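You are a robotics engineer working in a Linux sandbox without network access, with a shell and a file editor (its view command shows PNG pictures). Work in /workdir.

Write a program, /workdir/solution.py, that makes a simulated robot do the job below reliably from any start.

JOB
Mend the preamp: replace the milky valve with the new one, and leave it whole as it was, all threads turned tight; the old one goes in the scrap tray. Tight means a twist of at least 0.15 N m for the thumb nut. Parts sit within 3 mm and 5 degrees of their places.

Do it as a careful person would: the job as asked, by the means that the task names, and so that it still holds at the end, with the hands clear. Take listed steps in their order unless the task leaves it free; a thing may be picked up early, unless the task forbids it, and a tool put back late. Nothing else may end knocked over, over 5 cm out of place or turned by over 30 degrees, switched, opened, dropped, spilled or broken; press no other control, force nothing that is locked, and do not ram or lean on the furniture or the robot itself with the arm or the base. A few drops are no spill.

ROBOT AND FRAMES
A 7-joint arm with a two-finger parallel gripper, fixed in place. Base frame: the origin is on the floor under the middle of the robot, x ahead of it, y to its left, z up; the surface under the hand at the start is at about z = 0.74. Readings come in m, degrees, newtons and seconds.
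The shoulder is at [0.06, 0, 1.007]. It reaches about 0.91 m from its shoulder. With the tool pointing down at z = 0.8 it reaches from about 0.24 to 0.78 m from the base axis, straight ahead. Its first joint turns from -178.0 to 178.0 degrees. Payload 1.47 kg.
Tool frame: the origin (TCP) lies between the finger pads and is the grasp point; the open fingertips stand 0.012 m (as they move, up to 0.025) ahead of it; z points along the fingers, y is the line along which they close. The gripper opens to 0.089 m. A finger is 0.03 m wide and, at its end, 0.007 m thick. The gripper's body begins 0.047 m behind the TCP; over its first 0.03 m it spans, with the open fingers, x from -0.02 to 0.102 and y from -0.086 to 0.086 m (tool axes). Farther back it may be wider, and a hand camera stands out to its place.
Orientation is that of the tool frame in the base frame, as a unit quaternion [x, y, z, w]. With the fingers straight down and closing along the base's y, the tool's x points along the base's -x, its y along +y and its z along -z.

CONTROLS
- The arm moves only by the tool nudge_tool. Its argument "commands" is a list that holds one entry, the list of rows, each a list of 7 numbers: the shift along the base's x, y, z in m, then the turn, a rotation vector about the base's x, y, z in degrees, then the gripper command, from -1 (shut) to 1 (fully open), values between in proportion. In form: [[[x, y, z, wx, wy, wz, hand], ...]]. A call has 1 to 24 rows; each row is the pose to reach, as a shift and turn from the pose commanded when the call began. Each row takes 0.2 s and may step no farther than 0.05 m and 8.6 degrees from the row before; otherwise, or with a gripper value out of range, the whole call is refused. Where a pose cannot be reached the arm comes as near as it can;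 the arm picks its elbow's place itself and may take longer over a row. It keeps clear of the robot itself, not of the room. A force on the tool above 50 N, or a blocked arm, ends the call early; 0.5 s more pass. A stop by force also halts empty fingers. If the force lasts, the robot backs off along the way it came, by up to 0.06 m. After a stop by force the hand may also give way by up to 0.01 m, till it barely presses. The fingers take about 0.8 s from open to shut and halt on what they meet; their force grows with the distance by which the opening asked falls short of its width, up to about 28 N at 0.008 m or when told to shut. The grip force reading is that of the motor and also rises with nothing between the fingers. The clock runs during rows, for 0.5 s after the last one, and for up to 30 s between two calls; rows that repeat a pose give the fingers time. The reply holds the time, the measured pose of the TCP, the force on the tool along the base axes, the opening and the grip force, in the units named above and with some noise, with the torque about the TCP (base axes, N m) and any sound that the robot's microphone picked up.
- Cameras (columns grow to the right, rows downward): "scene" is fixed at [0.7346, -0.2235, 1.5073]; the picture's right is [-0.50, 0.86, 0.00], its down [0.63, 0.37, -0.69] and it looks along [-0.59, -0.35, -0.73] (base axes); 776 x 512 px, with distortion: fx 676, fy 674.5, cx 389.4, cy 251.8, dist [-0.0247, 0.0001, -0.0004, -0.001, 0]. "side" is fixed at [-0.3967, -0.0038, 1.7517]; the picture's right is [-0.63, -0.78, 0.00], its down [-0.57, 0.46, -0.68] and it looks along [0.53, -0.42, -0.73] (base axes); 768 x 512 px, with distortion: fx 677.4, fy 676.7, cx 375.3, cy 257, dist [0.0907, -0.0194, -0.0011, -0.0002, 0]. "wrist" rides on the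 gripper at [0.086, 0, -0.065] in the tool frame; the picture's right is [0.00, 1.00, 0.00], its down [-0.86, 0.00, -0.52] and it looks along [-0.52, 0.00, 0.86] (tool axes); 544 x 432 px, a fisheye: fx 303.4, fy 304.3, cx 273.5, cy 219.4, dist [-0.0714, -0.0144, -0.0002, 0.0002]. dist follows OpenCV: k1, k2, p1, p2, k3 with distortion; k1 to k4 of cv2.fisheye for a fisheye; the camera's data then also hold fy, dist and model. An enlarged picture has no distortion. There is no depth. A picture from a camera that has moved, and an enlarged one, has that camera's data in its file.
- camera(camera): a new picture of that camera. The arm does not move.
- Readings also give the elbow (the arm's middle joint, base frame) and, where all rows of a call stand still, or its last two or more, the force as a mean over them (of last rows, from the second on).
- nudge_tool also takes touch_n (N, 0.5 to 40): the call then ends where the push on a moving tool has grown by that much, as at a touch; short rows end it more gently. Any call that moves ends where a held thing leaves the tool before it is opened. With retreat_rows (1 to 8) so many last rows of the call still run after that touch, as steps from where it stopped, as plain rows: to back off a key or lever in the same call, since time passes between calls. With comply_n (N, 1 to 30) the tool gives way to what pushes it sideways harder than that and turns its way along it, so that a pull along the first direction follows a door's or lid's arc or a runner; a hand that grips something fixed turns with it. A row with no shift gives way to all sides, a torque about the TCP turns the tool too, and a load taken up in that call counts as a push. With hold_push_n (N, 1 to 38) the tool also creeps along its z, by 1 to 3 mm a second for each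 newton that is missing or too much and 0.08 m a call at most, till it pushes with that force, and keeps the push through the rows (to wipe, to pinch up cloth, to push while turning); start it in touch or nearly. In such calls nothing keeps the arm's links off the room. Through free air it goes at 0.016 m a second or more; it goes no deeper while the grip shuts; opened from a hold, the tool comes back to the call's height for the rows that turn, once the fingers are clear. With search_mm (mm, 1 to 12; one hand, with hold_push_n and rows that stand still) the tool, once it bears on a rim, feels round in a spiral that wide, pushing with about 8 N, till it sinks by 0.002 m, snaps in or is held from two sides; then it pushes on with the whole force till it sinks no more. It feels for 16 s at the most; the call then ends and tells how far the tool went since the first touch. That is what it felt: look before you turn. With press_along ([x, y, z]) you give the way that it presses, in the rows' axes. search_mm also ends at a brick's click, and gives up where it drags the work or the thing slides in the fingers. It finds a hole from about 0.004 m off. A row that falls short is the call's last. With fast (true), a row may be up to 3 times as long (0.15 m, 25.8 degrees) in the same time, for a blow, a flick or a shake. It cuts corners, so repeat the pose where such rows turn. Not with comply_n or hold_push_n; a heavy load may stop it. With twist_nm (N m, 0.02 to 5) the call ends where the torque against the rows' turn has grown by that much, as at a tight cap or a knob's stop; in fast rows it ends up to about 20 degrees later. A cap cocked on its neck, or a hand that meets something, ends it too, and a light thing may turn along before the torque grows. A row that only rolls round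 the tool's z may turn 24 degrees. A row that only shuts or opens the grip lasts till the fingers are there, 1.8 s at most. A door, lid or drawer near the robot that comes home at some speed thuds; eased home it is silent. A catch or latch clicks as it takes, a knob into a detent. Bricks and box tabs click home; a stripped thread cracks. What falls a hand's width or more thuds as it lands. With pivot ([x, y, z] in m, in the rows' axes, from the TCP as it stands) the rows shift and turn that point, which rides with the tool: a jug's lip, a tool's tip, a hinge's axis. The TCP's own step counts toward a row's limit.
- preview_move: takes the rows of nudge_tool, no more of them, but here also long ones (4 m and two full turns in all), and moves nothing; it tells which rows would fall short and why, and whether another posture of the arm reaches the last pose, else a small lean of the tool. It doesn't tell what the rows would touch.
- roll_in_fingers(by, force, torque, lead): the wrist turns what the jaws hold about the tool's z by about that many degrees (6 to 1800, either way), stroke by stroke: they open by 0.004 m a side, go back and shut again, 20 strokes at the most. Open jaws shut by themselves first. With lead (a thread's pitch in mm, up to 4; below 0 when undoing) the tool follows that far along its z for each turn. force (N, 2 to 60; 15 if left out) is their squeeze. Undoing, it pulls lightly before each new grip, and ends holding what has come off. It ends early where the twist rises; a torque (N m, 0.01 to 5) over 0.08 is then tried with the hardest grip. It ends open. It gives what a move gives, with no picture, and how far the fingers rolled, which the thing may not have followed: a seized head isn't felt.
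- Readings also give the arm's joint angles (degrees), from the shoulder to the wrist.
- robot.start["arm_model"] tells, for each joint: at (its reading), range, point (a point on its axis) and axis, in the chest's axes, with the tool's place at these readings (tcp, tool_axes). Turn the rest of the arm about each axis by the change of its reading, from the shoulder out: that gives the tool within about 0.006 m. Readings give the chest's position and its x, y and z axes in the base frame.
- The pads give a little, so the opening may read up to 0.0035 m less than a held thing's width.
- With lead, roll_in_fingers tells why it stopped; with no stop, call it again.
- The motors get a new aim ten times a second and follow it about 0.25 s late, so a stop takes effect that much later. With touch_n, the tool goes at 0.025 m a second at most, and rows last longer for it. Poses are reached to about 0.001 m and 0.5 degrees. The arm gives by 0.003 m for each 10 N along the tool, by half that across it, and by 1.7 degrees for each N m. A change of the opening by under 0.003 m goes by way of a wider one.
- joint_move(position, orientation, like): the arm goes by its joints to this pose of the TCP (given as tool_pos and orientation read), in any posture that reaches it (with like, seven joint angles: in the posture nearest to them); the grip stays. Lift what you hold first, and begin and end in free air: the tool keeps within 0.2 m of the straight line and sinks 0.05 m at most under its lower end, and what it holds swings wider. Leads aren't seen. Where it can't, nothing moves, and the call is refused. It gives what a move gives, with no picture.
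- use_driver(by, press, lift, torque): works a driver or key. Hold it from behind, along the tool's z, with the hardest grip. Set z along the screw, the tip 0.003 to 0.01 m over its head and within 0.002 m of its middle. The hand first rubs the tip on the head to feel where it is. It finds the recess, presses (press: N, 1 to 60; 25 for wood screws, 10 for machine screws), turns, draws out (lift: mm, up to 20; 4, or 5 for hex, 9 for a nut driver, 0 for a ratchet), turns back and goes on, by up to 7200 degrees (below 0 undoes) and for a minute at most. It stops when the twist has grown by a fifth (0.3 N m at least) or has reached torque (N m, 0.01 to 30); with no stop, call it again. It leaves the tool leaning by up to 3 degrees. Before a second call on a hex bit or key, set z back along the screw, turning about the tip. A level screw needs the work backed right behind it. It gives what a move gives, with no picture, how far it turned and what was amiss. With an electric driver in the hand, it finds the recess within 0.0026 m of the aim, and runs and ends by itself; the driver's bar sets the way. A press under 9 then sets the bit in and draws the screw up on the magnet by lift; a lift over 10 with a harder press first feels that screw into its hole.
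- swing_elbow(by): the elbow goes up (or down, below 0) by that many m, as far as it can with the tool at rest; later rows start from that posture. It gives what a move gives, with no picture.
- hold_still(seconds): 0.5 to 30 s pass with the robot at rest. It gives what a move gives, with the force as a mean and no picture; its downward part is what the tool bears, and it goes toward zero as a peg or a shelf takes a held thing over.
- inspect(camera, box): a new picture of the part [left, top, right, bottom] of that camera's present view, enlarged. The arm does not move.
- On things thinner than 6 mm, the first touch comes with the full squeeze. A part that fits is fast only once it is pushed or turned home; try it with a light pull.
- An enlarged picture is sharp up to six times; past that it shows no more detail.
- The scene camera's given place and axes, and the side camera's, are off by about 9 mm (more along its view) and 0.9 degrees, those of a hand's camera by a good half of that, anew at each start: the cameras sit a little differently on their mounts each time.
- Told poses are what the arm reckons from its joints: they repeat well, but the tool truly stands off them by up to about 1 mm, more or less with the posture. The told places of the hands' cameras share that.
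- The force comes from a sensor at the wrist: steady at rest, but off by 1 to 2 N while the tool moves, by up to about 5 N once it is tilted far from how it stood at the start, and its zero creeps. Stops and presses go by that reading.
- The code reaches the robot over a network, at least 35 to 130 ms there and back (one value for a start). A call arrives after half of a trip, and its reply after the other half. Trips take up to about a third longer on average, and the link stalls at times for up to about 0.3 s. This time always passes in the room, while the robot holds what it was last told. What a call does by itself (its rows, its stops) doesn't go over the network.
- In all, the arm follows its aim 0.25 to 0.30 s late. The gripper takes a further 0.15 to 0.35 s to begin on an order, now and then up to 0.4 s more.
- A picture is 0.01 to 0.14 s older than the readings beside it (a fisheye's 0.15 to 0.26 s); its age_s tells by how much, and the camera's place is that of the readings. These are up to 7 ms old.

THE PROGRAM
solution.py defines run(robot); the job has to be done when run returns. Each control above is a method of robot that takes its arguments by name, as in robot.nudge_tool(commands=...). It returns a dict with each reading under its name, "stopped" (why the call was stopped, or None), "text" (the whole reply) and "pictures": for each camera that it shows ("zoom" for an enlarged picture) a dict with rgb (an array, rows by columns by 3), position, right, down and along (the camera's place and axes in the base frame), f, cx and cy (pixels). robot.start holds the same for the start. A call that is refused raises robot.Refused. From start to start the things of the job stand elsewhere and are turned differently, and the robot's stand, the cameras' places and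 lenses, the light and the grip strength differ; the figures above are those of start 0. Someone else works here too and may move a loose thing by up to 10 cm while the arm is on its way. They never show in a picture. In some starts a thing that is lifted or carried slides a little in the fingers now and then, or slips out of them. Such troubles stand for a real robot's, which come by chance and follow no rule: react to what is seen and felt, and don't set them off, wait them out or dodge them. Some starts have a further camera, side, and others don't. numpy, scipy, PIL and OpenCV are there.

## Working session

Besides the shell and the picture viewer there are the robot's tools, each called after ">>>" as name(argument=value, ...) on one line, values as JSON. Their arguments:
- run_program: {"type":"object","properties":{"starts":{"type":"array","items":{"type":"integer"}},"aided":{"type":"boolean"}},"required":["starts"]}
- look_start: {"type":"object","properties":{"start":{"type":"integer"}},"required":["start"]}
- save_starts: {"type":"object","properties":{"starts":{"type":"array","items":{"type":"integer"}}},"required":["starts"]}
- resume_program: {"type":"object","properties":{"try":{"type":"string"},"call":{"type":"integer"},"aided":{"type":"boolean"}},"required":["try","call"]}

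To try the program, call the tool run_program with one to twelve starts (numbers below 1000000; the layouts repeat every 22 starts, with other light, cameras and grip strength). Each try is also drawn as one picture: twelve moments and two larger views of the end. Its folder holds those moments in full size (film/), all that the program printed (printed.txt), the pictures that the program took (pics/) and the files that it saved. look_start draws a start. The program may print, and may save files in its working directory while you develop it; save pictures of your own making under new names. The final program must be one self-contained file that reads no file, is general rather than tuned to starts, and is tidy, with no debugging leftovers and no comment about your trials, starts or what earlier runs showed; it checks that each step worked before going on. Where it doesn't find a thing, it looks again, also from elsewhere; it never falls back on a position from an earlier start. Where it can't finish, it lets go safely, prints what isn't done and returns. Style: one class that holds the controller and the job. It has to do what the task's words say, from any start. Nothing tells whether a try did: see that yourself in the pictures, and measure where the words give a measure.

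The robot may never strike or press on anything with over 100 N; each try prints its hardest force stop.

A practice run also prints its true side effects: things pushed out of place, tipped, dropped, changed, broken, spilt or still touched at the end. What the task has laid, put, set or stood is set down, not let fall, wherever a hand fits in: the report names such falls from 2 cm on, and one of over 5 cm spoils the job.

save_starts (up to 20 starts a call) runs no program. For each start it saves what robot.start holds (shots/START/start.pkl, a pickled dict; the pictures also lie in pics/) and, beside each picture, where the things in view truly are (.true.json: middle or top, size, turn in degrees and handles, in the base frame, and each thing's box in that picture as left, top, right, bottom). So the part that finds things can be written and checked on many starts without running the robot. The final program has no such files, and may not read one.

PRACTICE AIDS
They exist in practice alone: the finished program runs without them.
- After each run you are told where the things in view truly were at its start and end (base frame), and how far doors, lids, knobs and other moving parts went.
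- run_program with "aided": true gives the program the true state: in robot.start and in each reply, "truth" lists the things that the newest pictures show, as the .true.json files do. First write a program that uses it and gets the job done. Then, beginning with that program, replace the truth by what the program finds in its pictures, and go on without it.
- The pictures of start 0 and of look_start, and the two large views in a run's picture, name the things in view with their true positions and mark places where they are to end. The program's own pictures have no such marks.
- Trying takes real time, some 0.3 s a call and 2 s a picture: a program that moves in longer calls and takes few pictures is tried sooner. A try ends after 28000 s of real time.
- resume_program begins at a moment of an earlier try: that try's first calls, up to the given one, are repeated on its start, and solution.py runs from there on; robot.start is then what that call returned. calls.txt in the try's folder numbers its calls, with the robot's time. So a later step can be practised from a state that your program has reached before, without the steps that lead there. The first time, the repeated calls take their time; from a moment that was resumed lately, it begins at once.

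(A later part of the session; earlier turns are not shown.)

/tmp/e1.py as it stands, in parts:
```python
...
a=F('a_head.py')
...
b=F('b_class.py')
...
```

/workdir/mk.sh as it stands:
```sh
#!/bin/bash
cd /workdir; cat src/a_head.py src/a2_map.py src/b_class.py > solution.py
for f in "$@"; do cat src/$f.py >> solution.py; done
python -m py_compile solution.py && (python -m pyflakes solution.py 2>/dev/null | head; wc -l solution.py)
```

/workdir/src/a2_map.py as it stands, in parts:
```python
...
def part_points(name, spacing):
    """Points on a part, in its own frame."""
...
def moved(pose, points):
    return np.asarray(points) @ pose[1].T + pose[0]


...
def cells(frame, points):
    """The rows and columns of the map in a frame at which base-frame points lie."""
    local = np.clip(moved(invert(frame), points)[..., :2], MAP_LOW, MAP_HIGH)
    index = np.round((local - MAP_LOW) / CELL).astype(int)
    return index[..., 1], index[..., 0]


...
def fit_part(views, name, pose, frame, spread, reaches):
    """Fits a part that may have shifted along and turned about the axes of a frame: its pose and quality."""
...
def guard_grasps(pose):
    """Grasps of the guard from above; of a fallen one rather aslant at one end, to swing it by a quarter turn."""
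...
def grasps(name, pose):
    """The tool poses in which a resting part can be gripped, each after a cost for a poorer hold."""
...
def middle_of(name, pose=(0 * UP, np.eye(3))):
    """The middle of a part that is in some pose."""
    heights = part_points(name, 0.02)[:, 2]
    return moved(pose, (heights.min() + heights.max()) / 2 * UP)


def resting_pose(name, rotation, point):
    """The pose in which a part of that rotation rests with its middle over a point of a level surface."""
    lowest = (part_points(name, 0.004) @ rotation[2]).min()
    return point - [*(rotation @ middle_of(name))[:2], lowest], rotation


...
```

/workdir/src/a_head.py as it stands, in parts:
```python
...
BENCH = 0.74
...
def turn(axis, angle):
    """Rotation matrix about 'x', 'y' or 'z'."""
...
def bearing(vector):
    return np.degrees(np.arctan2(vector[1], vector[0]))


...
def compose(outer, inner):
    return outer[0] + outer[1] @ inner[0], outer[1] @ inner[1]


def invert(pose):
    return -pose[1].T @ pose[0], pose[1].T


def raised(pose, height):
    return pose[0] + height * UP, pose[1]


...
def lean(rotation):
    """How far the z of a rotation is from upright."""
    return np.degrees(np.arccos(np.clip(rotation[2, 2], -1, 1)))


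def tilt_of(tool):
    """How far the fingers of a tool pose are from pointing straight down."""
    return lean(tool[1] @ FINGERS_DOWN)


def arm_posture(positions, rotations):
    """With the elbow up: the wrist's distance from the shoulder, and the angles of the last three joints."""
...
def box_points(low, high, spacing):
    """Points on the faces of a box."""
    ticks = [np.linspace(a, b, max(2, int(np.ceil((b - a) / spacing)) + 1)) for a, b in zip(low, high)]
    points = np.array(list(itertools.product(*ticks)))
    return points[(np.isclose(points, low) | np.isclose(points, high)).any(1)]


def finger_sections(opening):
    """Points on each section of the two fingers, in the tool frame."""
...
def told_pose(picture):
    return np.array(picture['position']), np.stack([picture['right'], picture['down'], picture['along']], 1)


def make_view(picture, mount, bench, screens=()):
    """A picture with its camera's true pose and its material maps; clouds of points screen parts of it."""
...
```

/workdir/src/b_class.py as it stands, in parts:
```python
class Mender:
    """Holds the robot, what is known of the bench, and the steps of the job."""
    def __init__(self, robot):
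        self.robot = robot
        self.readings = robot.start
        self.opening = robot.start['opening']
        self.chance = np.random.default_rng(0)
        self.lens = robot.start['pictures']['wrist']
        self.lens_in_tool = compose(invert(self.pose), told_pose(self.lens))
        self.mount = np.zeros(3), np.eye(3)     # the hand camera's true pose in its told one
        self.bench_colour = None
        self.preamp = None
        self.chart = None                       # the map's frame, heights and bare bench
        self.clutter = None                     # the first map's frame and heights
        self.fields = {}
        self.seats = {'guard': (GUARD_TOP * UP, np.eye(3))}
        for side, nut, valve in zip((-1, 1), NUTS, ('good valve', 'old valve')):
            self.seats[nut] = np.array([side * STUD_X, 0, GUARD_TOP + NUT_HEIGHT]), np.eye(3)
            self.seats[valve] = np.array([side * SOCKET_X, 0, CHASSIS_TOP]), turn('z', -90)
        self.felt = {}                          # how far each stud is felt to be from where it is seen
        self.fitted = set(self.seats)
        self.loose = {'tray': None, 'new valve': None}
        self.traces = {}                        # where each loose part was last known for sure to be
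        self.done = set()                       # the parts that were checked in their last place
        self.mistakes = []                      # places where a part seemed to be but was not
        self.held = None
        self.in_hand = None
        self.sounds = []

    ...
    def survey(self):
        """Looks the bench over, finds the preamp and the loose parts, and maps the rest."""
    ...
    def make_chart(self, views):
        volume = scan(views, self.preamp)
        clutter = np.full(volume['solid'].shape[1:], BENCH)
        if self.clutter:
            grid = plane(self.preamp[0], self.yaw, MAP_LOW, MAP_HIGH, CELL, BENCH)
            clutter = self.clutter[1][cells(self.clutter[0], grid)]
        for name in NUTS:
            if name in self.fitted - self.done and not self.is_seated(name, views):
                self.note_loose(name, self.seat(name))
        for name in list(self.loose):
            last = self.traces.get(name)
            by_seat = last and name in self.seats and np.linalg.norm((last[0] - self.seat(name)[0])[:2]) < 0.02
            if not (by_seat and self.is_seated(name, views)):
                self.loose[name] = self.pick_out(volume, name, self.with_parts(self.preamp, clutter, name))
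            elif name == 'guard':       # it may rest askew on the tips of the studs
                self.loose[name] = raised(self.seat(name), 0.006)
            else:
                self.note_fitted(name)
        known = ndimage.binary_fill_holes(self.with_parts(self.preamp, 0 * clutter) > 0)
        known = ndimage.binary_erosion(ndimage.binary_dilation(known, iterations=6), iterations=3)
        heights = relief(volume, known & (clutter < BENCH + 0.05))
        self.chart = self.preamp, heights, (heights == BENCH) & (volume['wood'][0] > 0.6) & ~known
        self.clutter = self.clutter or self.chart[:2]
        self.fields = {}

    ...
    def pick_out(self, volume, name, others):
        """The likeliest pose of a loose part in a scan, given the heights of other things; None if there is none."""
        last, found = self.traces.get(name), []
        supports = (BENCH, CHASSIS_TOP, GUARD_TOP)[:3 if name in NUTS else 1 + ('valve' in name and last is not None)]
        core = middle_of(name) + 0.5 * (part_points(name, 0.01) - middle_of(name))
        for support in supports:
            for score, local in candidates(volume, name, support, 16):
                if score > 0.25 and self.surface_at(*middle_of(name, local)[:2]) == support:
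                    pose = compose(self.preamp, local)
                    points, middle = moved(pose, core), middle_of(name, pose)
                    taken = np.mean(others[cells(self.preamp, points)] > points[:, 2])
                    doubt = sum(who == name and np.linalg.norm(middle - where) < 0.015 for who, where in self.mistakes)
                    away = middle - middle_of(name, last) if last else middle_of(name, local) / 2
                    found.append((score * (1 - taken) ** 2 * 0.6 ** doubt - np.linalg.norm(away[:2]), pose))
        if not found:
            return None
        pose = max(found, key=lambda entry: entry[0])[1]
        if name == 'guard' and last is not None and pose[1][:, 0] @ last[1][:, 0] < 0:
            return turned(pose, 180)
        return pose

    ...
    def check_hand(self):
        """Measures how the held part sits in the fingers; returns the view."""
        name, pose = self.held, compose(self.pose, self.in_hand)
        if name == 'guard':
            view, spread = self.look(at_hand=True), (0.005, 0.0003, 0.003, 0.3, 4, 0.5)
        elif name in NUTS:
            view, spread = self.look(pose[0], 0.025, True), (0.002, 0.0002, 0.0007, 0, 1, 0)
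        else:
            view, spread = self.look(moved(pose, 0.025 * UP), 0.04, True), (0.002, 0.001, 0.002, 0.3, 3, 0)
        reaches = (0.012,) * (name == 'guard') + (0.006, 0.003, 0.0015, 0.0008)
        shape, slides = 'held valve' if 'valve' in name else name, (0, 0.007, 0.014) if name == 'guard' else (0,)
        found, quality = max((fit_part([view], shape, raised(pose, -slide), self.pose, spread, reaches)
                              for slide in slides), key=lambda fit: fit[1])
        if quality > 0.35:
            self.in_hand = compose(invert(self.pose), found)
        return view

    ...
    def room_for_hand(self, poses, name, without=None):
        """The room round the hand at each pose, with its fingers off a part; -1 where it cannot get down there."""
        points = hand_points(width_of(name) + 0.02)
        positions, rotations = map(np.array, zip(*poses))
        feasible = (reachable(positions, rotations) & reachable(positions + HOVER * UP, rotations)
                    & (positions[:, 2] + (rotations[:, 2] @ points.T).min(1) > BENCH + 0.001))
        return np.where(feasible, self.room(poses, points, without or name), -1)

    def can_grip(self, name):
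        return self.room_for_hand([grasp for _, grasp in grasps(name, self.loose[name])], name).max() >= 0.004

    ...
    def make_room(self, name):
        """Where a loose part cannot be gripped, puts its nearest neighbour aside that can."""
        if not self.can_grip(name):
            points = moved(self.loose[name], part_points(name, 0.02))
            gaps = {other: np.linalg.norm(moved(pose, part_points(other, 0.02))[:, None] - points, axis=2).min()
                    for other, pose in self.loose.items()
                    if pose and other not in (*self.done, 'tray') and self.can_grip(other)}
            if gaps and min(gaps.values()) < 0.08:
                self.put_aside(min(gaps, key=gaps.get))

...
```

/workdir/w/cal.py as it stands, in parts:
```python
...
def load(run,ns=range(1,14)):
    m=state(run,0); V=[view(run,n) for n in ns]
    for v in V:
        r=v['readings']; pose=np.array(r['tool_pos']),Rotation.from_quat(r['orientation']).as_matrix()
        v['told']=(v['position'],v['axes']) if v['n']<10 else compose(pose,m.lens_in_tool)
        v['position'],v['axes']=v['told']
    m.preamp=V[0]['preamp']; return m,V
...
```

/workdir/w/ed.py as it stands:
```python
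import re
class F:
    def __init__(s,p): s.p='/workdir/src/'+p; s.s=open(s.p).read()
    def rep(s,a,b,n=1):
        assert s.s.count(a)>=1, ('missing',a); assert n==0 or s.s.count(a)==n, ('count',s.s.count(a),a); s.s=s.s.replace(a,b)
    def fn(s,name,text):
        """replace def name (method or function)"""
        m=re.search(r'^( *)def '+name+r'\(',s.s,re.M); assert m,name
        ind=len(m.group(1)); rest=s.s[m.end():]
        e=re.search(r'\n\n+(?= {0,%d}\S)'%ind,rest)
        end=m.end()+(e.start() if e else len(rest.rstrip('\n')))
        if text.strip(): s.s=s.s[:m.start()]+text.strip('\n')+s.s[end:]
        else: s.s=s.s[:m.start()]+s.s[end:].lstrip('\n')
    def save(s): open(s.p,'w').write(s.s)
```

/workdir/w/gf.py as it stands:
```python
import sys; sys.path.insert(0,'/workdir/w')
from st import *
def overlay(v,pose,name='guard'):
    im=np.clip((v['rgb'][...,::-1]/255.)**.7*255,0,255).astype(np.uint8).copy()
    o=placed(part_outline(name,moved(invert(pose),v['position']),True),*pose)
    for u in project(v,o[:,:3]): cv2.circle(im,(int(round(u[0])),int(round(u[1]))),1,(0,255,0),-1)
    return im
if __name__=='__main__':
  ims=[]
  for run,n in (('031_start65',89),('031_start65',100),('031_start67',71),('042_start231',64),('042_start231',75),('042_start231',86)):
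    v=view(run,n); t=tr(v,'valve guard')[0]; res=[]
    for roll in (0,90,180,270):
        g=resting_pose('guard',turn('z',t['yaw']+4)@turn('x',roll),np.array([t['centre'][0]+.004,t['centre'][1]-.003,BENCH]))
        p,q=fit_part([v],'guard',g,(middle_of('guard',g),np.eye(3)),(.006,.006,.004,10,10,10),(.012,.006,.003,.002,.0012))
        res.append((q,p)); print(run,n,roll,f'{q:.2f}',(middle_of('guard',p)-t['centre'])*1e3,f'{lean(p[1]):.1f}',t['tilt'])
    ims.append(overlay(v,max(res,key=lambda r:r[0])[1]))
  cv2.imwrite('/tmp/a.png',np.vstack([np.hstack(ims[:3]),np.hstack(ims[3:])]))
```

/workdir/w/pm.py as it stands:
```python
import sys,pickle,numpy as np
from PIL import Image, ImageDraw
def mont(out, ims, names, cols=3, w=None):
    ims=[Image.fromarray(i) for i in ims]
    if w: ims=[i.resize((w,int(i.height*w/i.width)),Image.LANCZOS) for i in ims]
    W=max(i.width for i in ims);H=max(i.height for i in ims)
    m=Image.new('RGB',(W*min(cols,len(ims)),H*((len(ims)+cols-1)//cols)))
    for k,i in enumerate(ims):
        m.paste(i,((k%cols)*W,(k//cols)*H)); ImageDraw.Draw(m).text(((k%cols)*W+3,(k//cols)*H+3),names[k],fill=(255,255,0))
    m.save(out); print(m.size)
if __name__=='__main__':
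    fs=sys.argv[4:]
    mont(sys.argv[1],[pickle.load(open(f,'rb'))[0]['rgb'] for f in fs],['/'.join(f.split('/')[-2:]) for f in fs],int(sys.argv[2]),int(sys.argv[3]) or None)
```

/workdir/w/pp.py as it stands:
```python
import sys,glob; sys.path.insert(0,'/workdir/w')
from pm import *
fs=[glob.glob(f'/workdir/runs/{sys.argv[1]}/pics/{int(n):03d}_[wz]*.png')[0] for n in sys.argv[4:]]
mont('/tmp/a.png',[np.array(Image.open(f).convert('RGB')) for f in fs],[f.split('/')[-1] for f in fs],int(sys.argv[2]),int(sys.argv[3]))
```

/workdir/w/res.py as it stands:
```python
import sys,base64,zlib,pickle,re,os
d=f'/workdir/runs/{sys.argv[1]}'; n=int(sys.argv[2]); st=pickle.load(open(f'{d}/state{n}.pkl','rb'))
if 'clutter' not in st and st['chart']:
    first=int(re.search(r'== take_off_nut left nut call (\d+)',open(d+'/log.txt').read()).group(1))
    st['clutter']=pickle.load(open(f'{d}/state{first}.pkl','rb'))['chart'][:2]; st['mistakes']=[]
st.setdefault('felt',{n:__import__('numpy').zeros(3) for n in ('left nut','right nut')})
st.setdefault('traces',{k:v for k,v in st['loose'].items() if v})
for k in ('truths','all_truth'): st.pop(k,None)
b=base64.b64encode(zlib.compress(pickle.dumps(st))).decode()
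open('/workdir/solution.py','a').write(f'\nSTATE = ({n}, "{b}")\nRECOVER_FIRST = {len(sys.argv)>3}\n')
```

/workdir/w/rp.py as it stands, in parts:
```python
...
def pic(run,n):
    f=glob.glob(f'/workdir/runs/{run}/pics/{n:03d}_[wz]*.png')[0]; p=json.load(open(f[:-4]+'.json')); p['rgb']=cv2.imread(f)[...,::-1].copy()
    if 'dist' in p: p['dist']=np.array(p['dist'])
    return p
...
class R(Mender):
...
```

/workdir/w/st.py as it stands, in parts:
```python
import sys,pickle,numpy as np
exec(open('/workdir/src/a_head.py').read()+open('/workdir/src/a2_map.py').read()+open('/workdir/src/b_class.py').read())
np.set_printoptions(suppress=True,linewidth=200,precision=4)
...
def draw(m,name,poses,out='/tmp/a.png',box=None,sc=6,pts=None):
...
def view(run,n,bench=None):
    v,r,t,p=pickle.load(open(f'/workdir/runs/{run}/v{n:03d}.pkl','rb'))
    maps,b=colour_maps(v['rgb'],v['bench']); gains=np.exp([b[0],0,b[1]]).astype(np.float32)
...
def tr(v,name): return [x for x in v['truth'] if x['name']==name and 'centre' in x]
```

View /tmp/a.png

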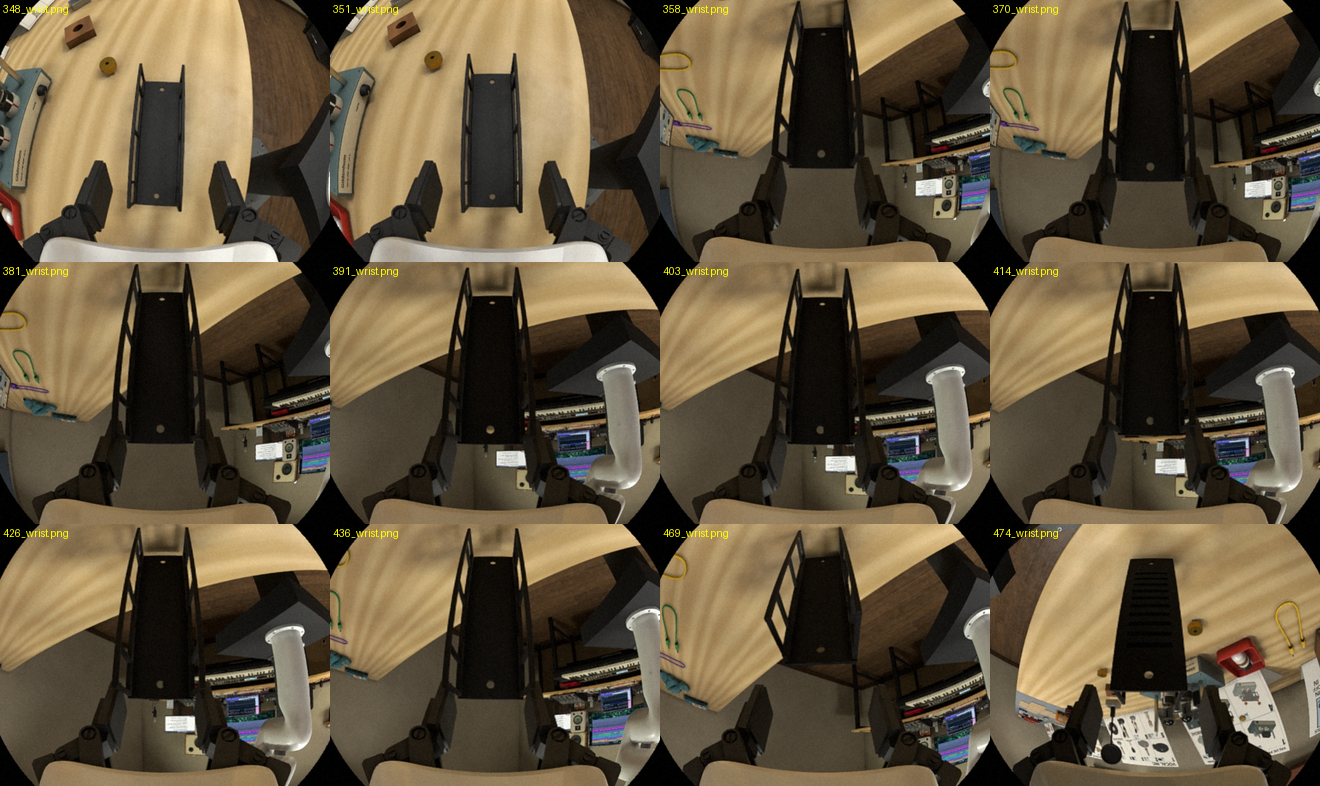

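```bash
cd /workdir && cat > /tmp/t.py <<'E'
import sys; sys.path.insert(0,'/workdir/w')
from rp import *
from gf import overlay
run='050_start256'
m=R(run,(np.array([.496,-.432,0]),turn('z',-135)))
m.queue=[7,9,12,14,17,19,25,28,30,34,37,39,42]; m.survey(); print(m.mount[0])
lens=m.lens_in_tool
p0=pic(run,0)
lens=(np.array([0.086,0,-0.065]),np.array([[0,1,0],[-.857,0,-.515],[-.515,0,.857]]).T)
def scr(p,op):
    tool=compose(told_pose(p),invert(lens)); palm=box_points((-0.02,-0.04,-0.048),(0.045,0.04,-0.046),0.02)
    return tool,[moved(tool,b) for b in (palm,*finger_sections(op))]
pickle.dump((m.mount,m.bench_colour,m.preamp),open('/tmp/m256.pkl','wb'))
ims=[]
for n in (358,370,381,391,403,436):
    p=pic(run,n); tool,s=scr(p,.052); v=make_view(p,m.mount,m.bench_colour,s)
    res=[]
    for pitch in (45,60):
      for x in (.06,.05):
        g=resting_pose('guard',turn('x',180),np.array([0,0,BENCH]))
        for c,gr in guard_grasps(g):
            ih=compose(invert(gr),g); pose=compose(tool,ih)
            if abs(tilt_of(gr)-pitch)<1 and abs(abs(gr[0][0])-x)<1e-3 and gr[0][0]>0 and c<1:
              for slide in (0,.007,.014,.021):
                f,q=fit_part([v],'guard',raised(pose,-slide),tool,(0.005, 0.0003, 0.003, 0.3, 4, 0.5),(.012,0.006, 0.003, 0.0015, 0.0008))
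                low=moved(f,part_points('guard',.004))[:,2].min()
                res.append((q,f)); 
                if n==358: print(n,pitch,x,slide,f'{q:.2f} low {low-BENCH:.4f} nominal {moved(pose,part_points("guard",.004))[:,2].min()-BENCH:.4f} lean {lean(f[1]):.1f}')
    q,f=max(res,key=lambda r:r[0]); print(n,q,moved(f,part_points('guard',.004))[:,2].min()-BENCH,lean(f[1]),tilt_of(tool),tool[0]); ims.append(overlay(v,f))
cv2.imwrite('/tmp/a.png',np.vstack([np.hstack(ims[:3]),np.hstack(ims[3:])]))
E
python /tmp/t.py
```

```text
[ 0.0039  0.0015 -0.0101]
358 45 0.06 0 0.51 low 0.0344 nominal 0.0382 lean 89.3
358 45 0.06 0.007 0.38 low 0.0289 nominal 0.0382 lean 90.8
358 45 0.06 0.014 0.51 low 0.0213 nominal 0.0382 lean 90.2
358 45 0.06 0.021 0.43 low 0.0131 nominal 0.0382 lean 90.4
358 45 0.05 0 0.43 low 0.0451 nominal 0.0482 lean 90.7
358 45 0.05 0.007 0.39 low 0.0396 nominal 0.0482 lean 90.8
358 45 0.05 0.014 0.47 low 0.0307 nominal 0.0482 lean 89.5
358 45 0.05 0.021 0.47 low 0.0219 nominal 0.0482 lean 90.1
358 60 0.06 0 0.21 low 0.0404 nominal 0.0420 lean 77.3
358 60 0.06 0.007 0.23 low 0.0346 nominal 0.0420 lean 76.6
358 60 0.06 0.014 0.27 low 0.0261 nominal 0.0420 lean 77.0
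358 60 0.06 0.021 0.28 low 0.0183 nominal 0.0420 lean 76.8
358 60 0.05 0 0.17 low 0.0501 nominal 0.0517 lean 78.3
358 60 0.05 0.007 0.22 low 0.0412 nominal 0.0517 lean 76.1
358 60 0.05 0.014 0.27 low 0.0369 nominal 0.0517 lean 77.9
358 60 0.05 0.021 0.24 low 0.0284 nominal 0.0517 lean 75.5
358 0.5098394115128406 0.03442561089098961 89.32788878513314 44.89644769417714 [ 0.4342 -0.1706  0.9184]
370 0.8415017397098155 0.008445025998192746 90.56120543511038 44.2853162432046 [ 0.4364 -0.1582  0.9175]
381 0.8440366972477065 0.00857470223426604 90.5661683719405 44.0867016313711 [ 0.4375 -0.1549  0.9174]
391 0.7127444276468156 0.008958125064383426 89.5685447957239 43.44089296520242 [ 0.4396 -0.1551  0.9181]
403 0.7331422377552211 0.01167797807653781 90.59139425572424 41.64772571024231 [ 0.4402 -0.1542  0.9212]
436 0.6239466427295517 0.045084906145755776 90.0706533828795 41.753972978270376 [ 0.439  -0.1543  0.936 ]
```

View /tmp/a.png

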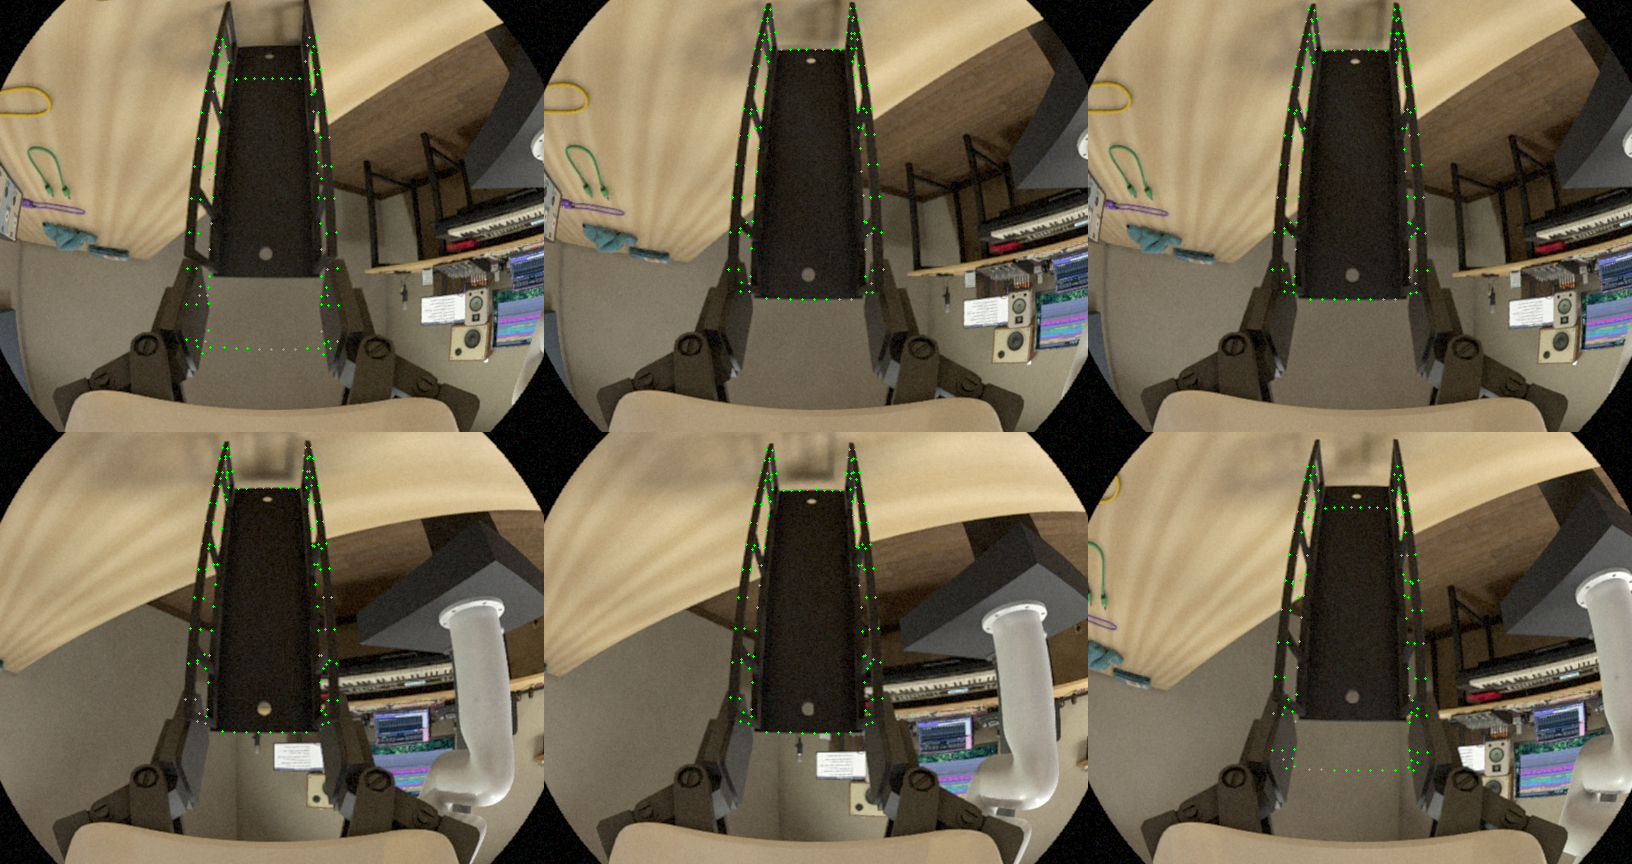

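```bash
cd /workdir && cat > /tmp/t.py <<'E'
import sys; sys.path.insert(0,'/workdir/w')
from rp import *
from gf import overlay
run='050_start249'
class R2(R):
    make_chart=Mender.make_chart
m=R2(run,(np.array([.637,-.291,0]),turn('z',-135)))
m.queue=[8,11,13,16,18,20,23,25,27,31,34,36,39]; m.survey(); print(m.mount[0])
for n in ('left nut','right nut','guard','old valve'): m.fitted.discard(n)
m.seats['new valve']=m.seats['old valve']; m.fitted.add('new valve'); del m.loose['new valve']; m.done={'new valve','old valve'}
m.loose.update({'left nut':None,'right nut':None,'guard':None,'old valve':None})
m.last=[]
pickle.dump({k:v for k,v in m.__dict__.items() if k!='robot'},open('/tmp/m249.pkl','wb'))
for q in ([305,307,309,312,314,316,318,320,322],[337,339,341,344,346,348,350,352,354],[474,476,478,480,482,484,487,489,491]):
    m.queue=list(q); m.survey()
    for n,p in m.loose.items(): print(n, p and (middle_of(n,p), moved(invert(m.preamp),middle_of(n,p)), lean(p[1]), bearing(p[1][:,0])))
    g=m.loose['guard']; gs=[x for _,x in grasps('guard',g)]
    print(m.room_for_hand(gs,'guard')); print(np.array([arm_posture(*x) for x in gs]).round(2))
    if q[0]==305: draw(m,'guard',gs[:1],out='/tmp/b.png',sc=4)
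E
python /tmp/t.py; python w/pp.py 050_start249 4 330 296 299 330 498 502 508 305 309;  python - <<'E'
import cv2,numpy as np
a=cv2.imread('/tmp/a.png');b=cv2.imread('/tmp/b.png'); b=cv2.copyMakeBorder(b,0,0,0,a.shape[1]-b.shape[1],0); cv2.imwrite('/tmp/a.png',np.vstack([a,b]))
E
```

```text
[-0.004   0.0039 -0.0002]
tray (array([ 0.7299, -0.1351,  0.754 ]), array([-0.176, -0.044,  0.754]), np.float64(8.537736462515939e-07), np.float64(34.979558433677674))
left nut (array([ 0.5659, -0.1351,  0.748 ]), array([-0.06 , -0.16 ,  0.748]), np.float64(8.537736462515939e-07), np.float64(-135.02044156632232))
right nut (array([ 0.481 , -0.1916,  0.748 ]), array([ 0.04 , -0.18 ,  0.748]), np.float64(8.537736462515939e-07), np.float64(-135.02044156632232))
guard (array([0.5462, 0.0262, 0.7645]), array([-0.16  , -0.288 ,  0.7645]), np.float64(8.537736462515939e-07), np.float64(34.979558433677674))
old valve (array([ 0.7243, -0.1351,  0.7565]), array([-0.172 , -0.048 ,  0.7565]), np.float64(91.5), np.float64(-55.02044156632233))
[0.     0.     0.     0.     0.     0.     0.     0.004  0.     0.     0.004  0.     0.     0.004  0.     0.0057 0.004  0.     0.0057 0.    ]
[[  0.41   0.    36.76 148.1 ]
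 [  0.41   0.    36.76 -31.9 ]
 [  0.41   0.    37.93 148.1 ]
 [  0.41   0.    37.93 -31.9 ]
 [  0.4    0.    35.44 146.81]
 [  0.43   0.    38.18 -30.7 ]
 [  0.4    0.    36.66 146.81]
 [  0.43   0.    39.31 -30.7 ]
 [  0.43   0.    38.18 149.3 ]
 [  0.4    0.    35.44 -33.19]
 [  0.43   0.    39.31 149.3 ]
 [  0.4    0.    36.66 -33.19]
 [  0.38   0.    34.24 145.43]
 [  0.45   0.    39.71 -29.57]
 [  0.38   0.    35.51 145.43]
 [  0.45   0.    40.8  -29.57]
 [  0.45   0.    39.71 150.43]
 [  0.38   0.    34.24 -34.57]
 [  0.45   0.    40.8  150.43]
 [  0.38   0.    35.51 -34.57]]
tray (array([ 0.6479, -0.1662,  0.754 ]), array([-0.096, -0.08 ,  0.754]), np.float64(8.537736462515939e-07), np.float64(-65.02044156632235))
left nut (array([ 0.5659, -0.1351,  0.748 ]), array([-0.06 , -0.16 ,  0.748]), np.float64(8.537736462515939e-07), np.float64(-135.02044156632232))
right nut (array([ 0.481 , -0.1916,  0.748 ]), array([ 0.04 , -0.18 ,  0.748]), np.float64(8.537736462515939e-07), np.float64(-135.02044156632232))
guard (array([0.549 , 0.029 , 0.7645]), array([-0.164 , -0.288 ,  0.7645]), np.float64(8.537736462515939e-07), np.float64(34.979558433677674))
old valve (array([ 0.7271, -0.1323,  0.7565]), array([-0.176 , -0.048 ,  0.7565]), np.float64(91.5), np.float64(-55.02044156632233))
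[0. 0. 0. 0. 0. 0. 0. 0. 0. 0. 0. 0. 0. 0. 0. 0. 0. 0. 0. 0.]
[[  0.42   0.    37.   148.41]
 [  0.42   0.    37.   -31.59]
 [  0.42   0.    38.16 148.41]
 [  0.42   0.    38.16 -31.59]
 [  0.4    0.    35.67 147.15]
 [  0.43   0.    38.44 -30.4 ]
 [  0.4    0.    36.88 147.15]
 [  0.43   0.    39.56 -30.4 ]
 [  0.43   0.    38.44 149.6 ]
 [  0.4    0.    35.67 -32.85]
 [  0.43   0.    39.56 149.6 ]
 [  0.4    0.    36.88 -32.85]
 [  0.38   0.    34.44 145.78]
 [  0.45   0.    40.   -29.3 ]
 [  0.38   0.    35.7  145.78]
 [  0.45   0.    41.08 -29.3 ]
 [  0.45   0.    40.   150.7 ]
 [  0.38   0.    34.44 -34.22]
 [  0.45   0.    41.08 150.7 ]
 [  0.38   0.    35.7  -34.22]]
tray (array([ 0.6592, -0.1719,  0.754 ]), array([-0.1  , -0.068,  0.754]), np.float64(8.537736462515939e-07), np.float64(-55.02044156632233))
left nut (array([ 0.5659, -0.1351,  0.748 ]), array([-0.06 , -0.16 ,  0.748]), np.float64(8.537736462515939e-07), np.float64(-135.02044156632232))
right nut (array([ 0.481 , -0.1916,  0.748 ]), array([ 0.04 , -0.18 ,  0.748]), np.float64(8.537736462515939e-07), np.float64(-135.02044156632232))
guard (array([0.549 , 0.029 , 0.7645]), array([-0.164 , -0.288 ,  0.7645]), np.float64(8.537736462515939e-07), np.float64(-135.02044156632232))
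old valve (array([ 0.7271, -0.1323,  0.7565]), array([-0.176 , -0.048 ,  0.7565]), np.float64(91.5), np.float64(-55.02044156632233))
[0. 0. 0. 0. 0. 0. 0. 0. 0. 0. 0. 0. 0. 0. 0. 0. 0. 0. 0. 0.]
[[  0.42   0.    37.   -41.59]
 [  0.42   0.    37.   138.41]
 [  0.42   0.    38.16 -41.59]
 [  0.42   0.    38.16 138.41]
 [  0.43   0.    38.27 -40.08]
 [  0.4    0.    35.83 136.81]
 [  0.43   0.    39.39 -40.08]
 [  0.4    0.    37.03 136.81]
 [  0.4    0.    35.83 -43.19]
 [  0.43   0.    38.27 139.92]
 [  0.4    0.    37.03 -43.19]
 [  0.43   0.    39.39 139.92]
 [  0.45   0.    39.64 -38.66]
 [  0.39   0.    34.76 135.11]
 [  0.45   0.    40.73 -38.66]
 [  0.39   0.    36.   135.11]
 [  0.39   0.    34.76 -44.89]
 [  0.45   0.    39.64 141.34]
 [  0.39   0.    36.   -44.89]
 [  0.45   0.    40.73 141.34]]
(1320, 524)
```

View /tmp/a.png

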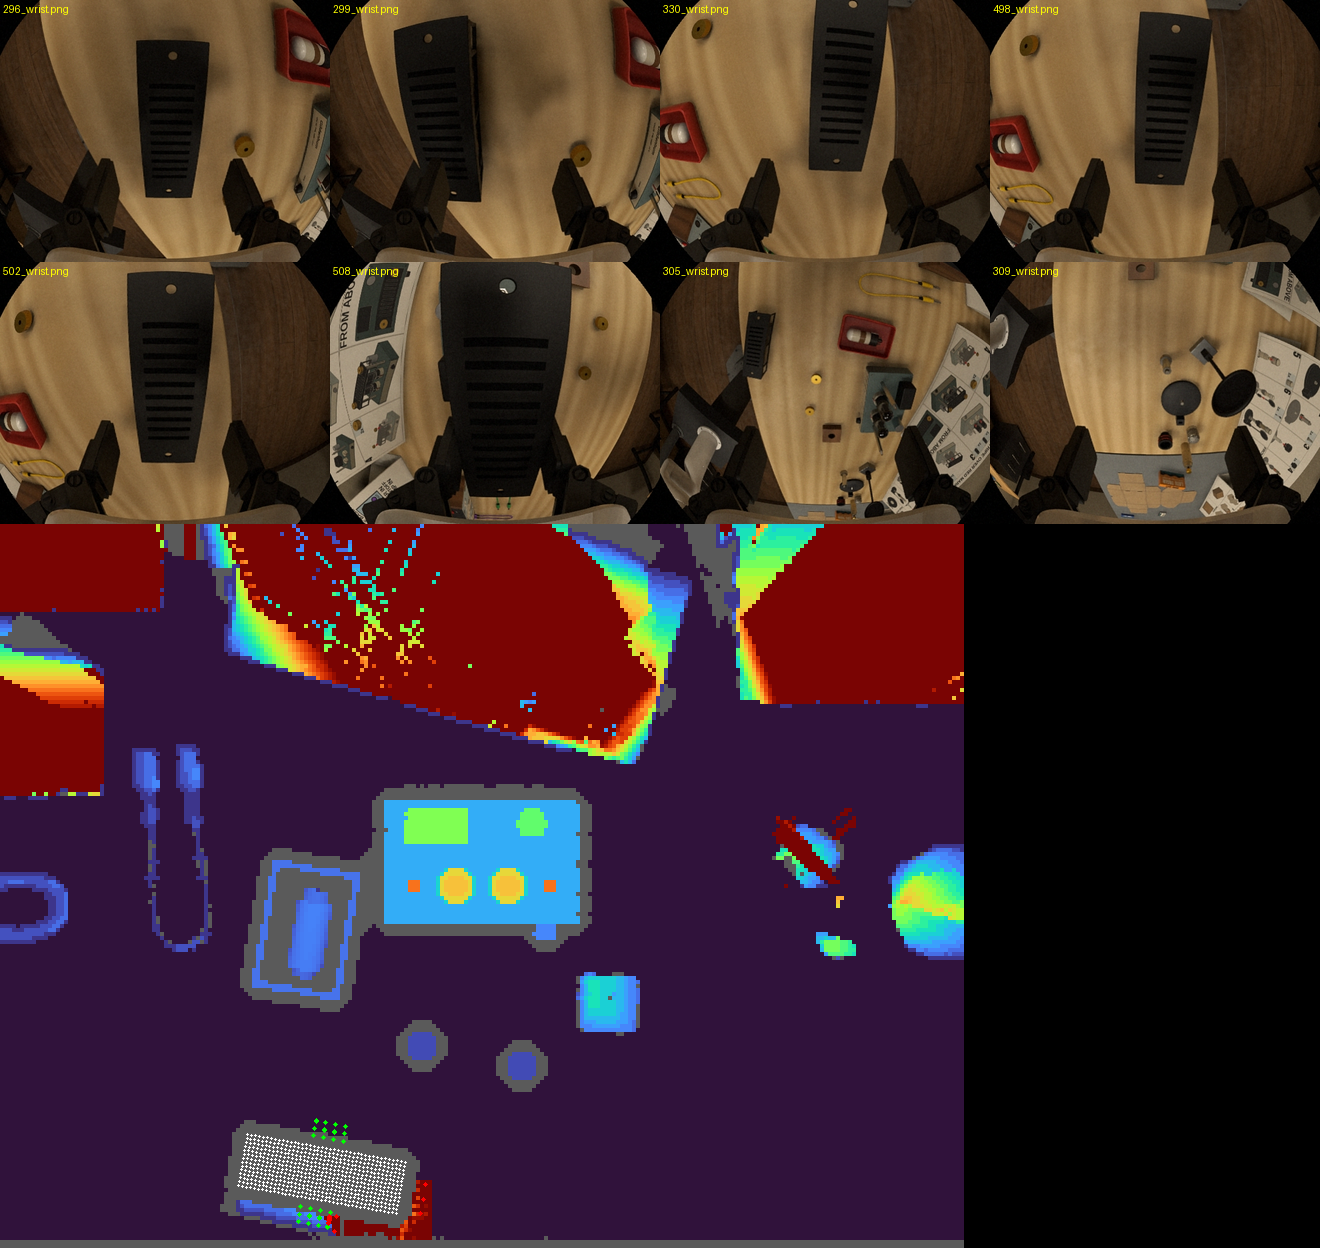

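```bash
cd /workdir && python - <<'E'
import sys; sys.path.insert(0,'/workdir/w')
from ed import F
f=F('b_class.py')
f.rep("""        self.clutter = None                     # the first map's frame and heights
""","""        self.first_chart = None
""")
f.rep("""        if self.clutter:
""","""        if self.first_chart:
""")
f.rep("clutter = self.clutter[1][cells(self.clutter[0], grid)]","clutter = self.first_chart[1][cells(self.first_chart[0], grid)]")
f.rep("self.clutter = self.clutter or self.chart[:2]","self.first_chart = self.first_chart or self.chart")
f.rep("""        if not self.can_grip(name):
            points = moved""","""        if not self.can_grip(name):     # in a later map, the part's own shadow can pass for a neighbour
            self.chart, self.fields = self.first_chart, {}
        if not self.can_grip(name):
            points = moved""")
f.rep("""        shape, slides = 'held valve' if 'valve' in name else name, (0, 0.007, 0.014) if name == 'guard' else (0,)
""","""        shape, slides = 'held valve' if 'valve' in name else name, 0.007 * np.arange(7 if name == 'guard' else 1)
""")
f.rep("core = middle_of(name) + 0.5 * (part_points(name, 0.01) - middle_of(name))","core = middle_of(name) + (0.9 if name == 'tray' else 0.5) * (part_points(name, 0.01) - middle_of(name))")
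f.save()
s=open('/workdir/w/res.py').read()
s=s.replace("if 'clutter' not in st and st['chart']:","if 'first_chart' not in st and st['chart']:").replace("st['clutter']=pickle.load(open(f'{d}/state{first}.pkl','rb'))['chart'][:2]; st['mistakes']=[]","st['first_chart']=pickle.load(open(f'{d}/state{first}.pkl','rb'))['chart']; st.setdefault('mistakes',[])")
open('/workdir/w/res.py','w').write(s)
E
grep -n clutter src/*.py | cut -c1-150
cat > /tmp/t.py <<'E'
import sys; sys.path.insert(0,'/workdir/w')
from rp import *
run='050_start249'
class R2(R):
    make_chart=Mender.make_chart
m=R2(run,(np.array([.637,-.291,0]),turn('z',-135)))
m.queue=[8,11,13,16,18,20,23,25,27,31,34,36,39]; m.survey(); print(m.mount[0])
for n in ('left nut','right nut','guard','old valve'): m.fitted.discard(n)
m.seats['new valve']=m.seats['old valve']; m.fitted.add('new valve'); del m.loose['new valve']; m.done={'new valve','old valve'}
m.loose.update({'left nut':None,'right nut':None,'guard':None,'old valve':None})
for q in ([337,339,341,344,346,348,350,352,354],[474,476,478,480,482,484,487,489,491]):
    m.queue=list(q); m.survey()
    print({n:p and moved(invert(m.preamp),middle_of(n,p)) for n,p in m.loose.items()})
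    print(m.can_grip('guard')); m.make_room('guard'); print(m.can_grip('guard'), m.room_for_hand([x for _,x in grasps('guard',m.loose['guard'])],'guard').max())
E
python /tmp/t.py
cat > /tmp/u.py <<'E'
import sys,glob,re,time; sys.path.insert(0,'/workdir/w')
from st import *
worst=0;k=0;t0=time.time()
for d in sorted(glob.glob('/workdir/runs/04[2-8]_*')):
    run=d.split('/')[-1]
    for f in sorted(glob.glob(d+'/f*_guard.pkl')):
        name,ns,pose,a,p,q=pickle.load(open(f,'rb'))
        if a[1][1]!=0.0003: continue
        try: v=view(run,ns[0])
        except Exception: continue
        t=tr(v,'valve guard')
        if not t: continue
        base=raised(pose,0.014 if run>='043' else 0)
        res=[fit_part([v],'guard',raised(base,-s),*a) for s in 0.007*np.arange(7)]
        b=max(res,key=lambda r:r[1]); b3=max(res[:3],key=lambda r:r[1]); k+=1
        if b[1]>b3[1]: print(run,ns,[round(r[1],2) for r in res],(middle_of('guard',b[0])-t[0]['centre'])*1e3,(middle_of('guard',b3[0])-t[0]['centre'])*1e3)
print(k,time.time()-t0)
E
python /tmp/u.py
```

```text
src/b_class.py:262:        clutter = np.full(volume['solid'].shape[1:], BENCH)
src/b_class.py:265:            clutter = self.first_chart[1][cells(self.first_chart[0], grid)]
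src/b_class.py:273:                self.loose[name] = self.pick_out(volume, name, self.with_parts(self.preamp, clutter, name))
src/b_class.py:278:        known = ndimage.binary_fill_holes(self.with_parts(self.preamp, 0 * clutter) > 0)
src/b_class.py:280:        heights = relief(volume, known & (clutter < BENCH + 0.05))
[-0.004   0.0039 -0.0002]
{'tray': array([-0.176, -0.04 ,  0.754]), 'left nut': array([-0.06 , -0.16 ,  0.748]), 'right nut': array([ 0.04 , -0.18 ,  0.748]), 'guard': array([-0.164 , -0.288 ,  0.7645]), 'old valve': array([-0.176 , -0.048 ,  0.7565])}
False
True 0.1286856635371633
{'tray': array([-0.18 , -0.044,  0.754]), 'left nut': array([-0.06 , -0.16 ,  0.748]), 'right nut': array([ 0.04 , -0.18 ,  0.748]), 'guard': array([-0.164 , -0.288 ,  0.7645]), 'old valve': array([-0.176 , -0.048 ,  0.7565])}
False
True 0.12936769303036982
045_start2 [120] [np.float64(0.23), np.float64(0.25), np.float64(0.21), np.float64(0.32), np.float64(0.22), np.float64(0.24), np.float64(0.18)] [ -8.5466 -21.2925 -13.8119] [-10.453  -26.844   -3.9818]
65 8.1353759765625
```

```bash
cd /workdir && ./mk.sh && awk 'length>120{print FILENAME": "FNR": "length}' solution.py; diff good_049.py solution.py; rm -rf src_bak_051; cp -r src src_bak_051; cp solution.py cand_051.py
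```

```text
1917 solution.py
987c987
<         self.clutter = None                     # the first map's frame and heights
---
>         self.first_chart = None
1233c1233
<         if self.clutter:
---
>         if self.first_chart:
1235c1235
<             clutter = self.clutter[1][cells(self.clutter[0], grid)]
---
>             clutter = self.first_chart[1][cells(self.first_chart[0], grid)]
1252c1252
<         self.clutter = self.clutter or self.chart[:2]
---
>         self.first_chart = self.first_chart or self.chart
1270c1270
<         core = middle_of(name) + 0.5 * (part_points(name, 0.01) - middle_of(name))
---
>         core = middle_of(name) + (0.9 if name == 'tray' else 0.5) * (part_points(name, 0.01) - middle_of(name))
1331c1331
<         shape, slides = 'held valve' if 'valve' in name else name, (0, 0.007, 0.014) if name == 'guard' else (0,)
---
>         shape, slides = 'held valve' if 'valve' in name else name, 0.007 * np.arange(7 if name == 'guard' else 1)
1505a1506,1507
>         if not self.can_grip(name):     # in a later map, the part's own shadow can pass for a neighbour
>             self.chart, self.fields = self.first_chart, {}
```

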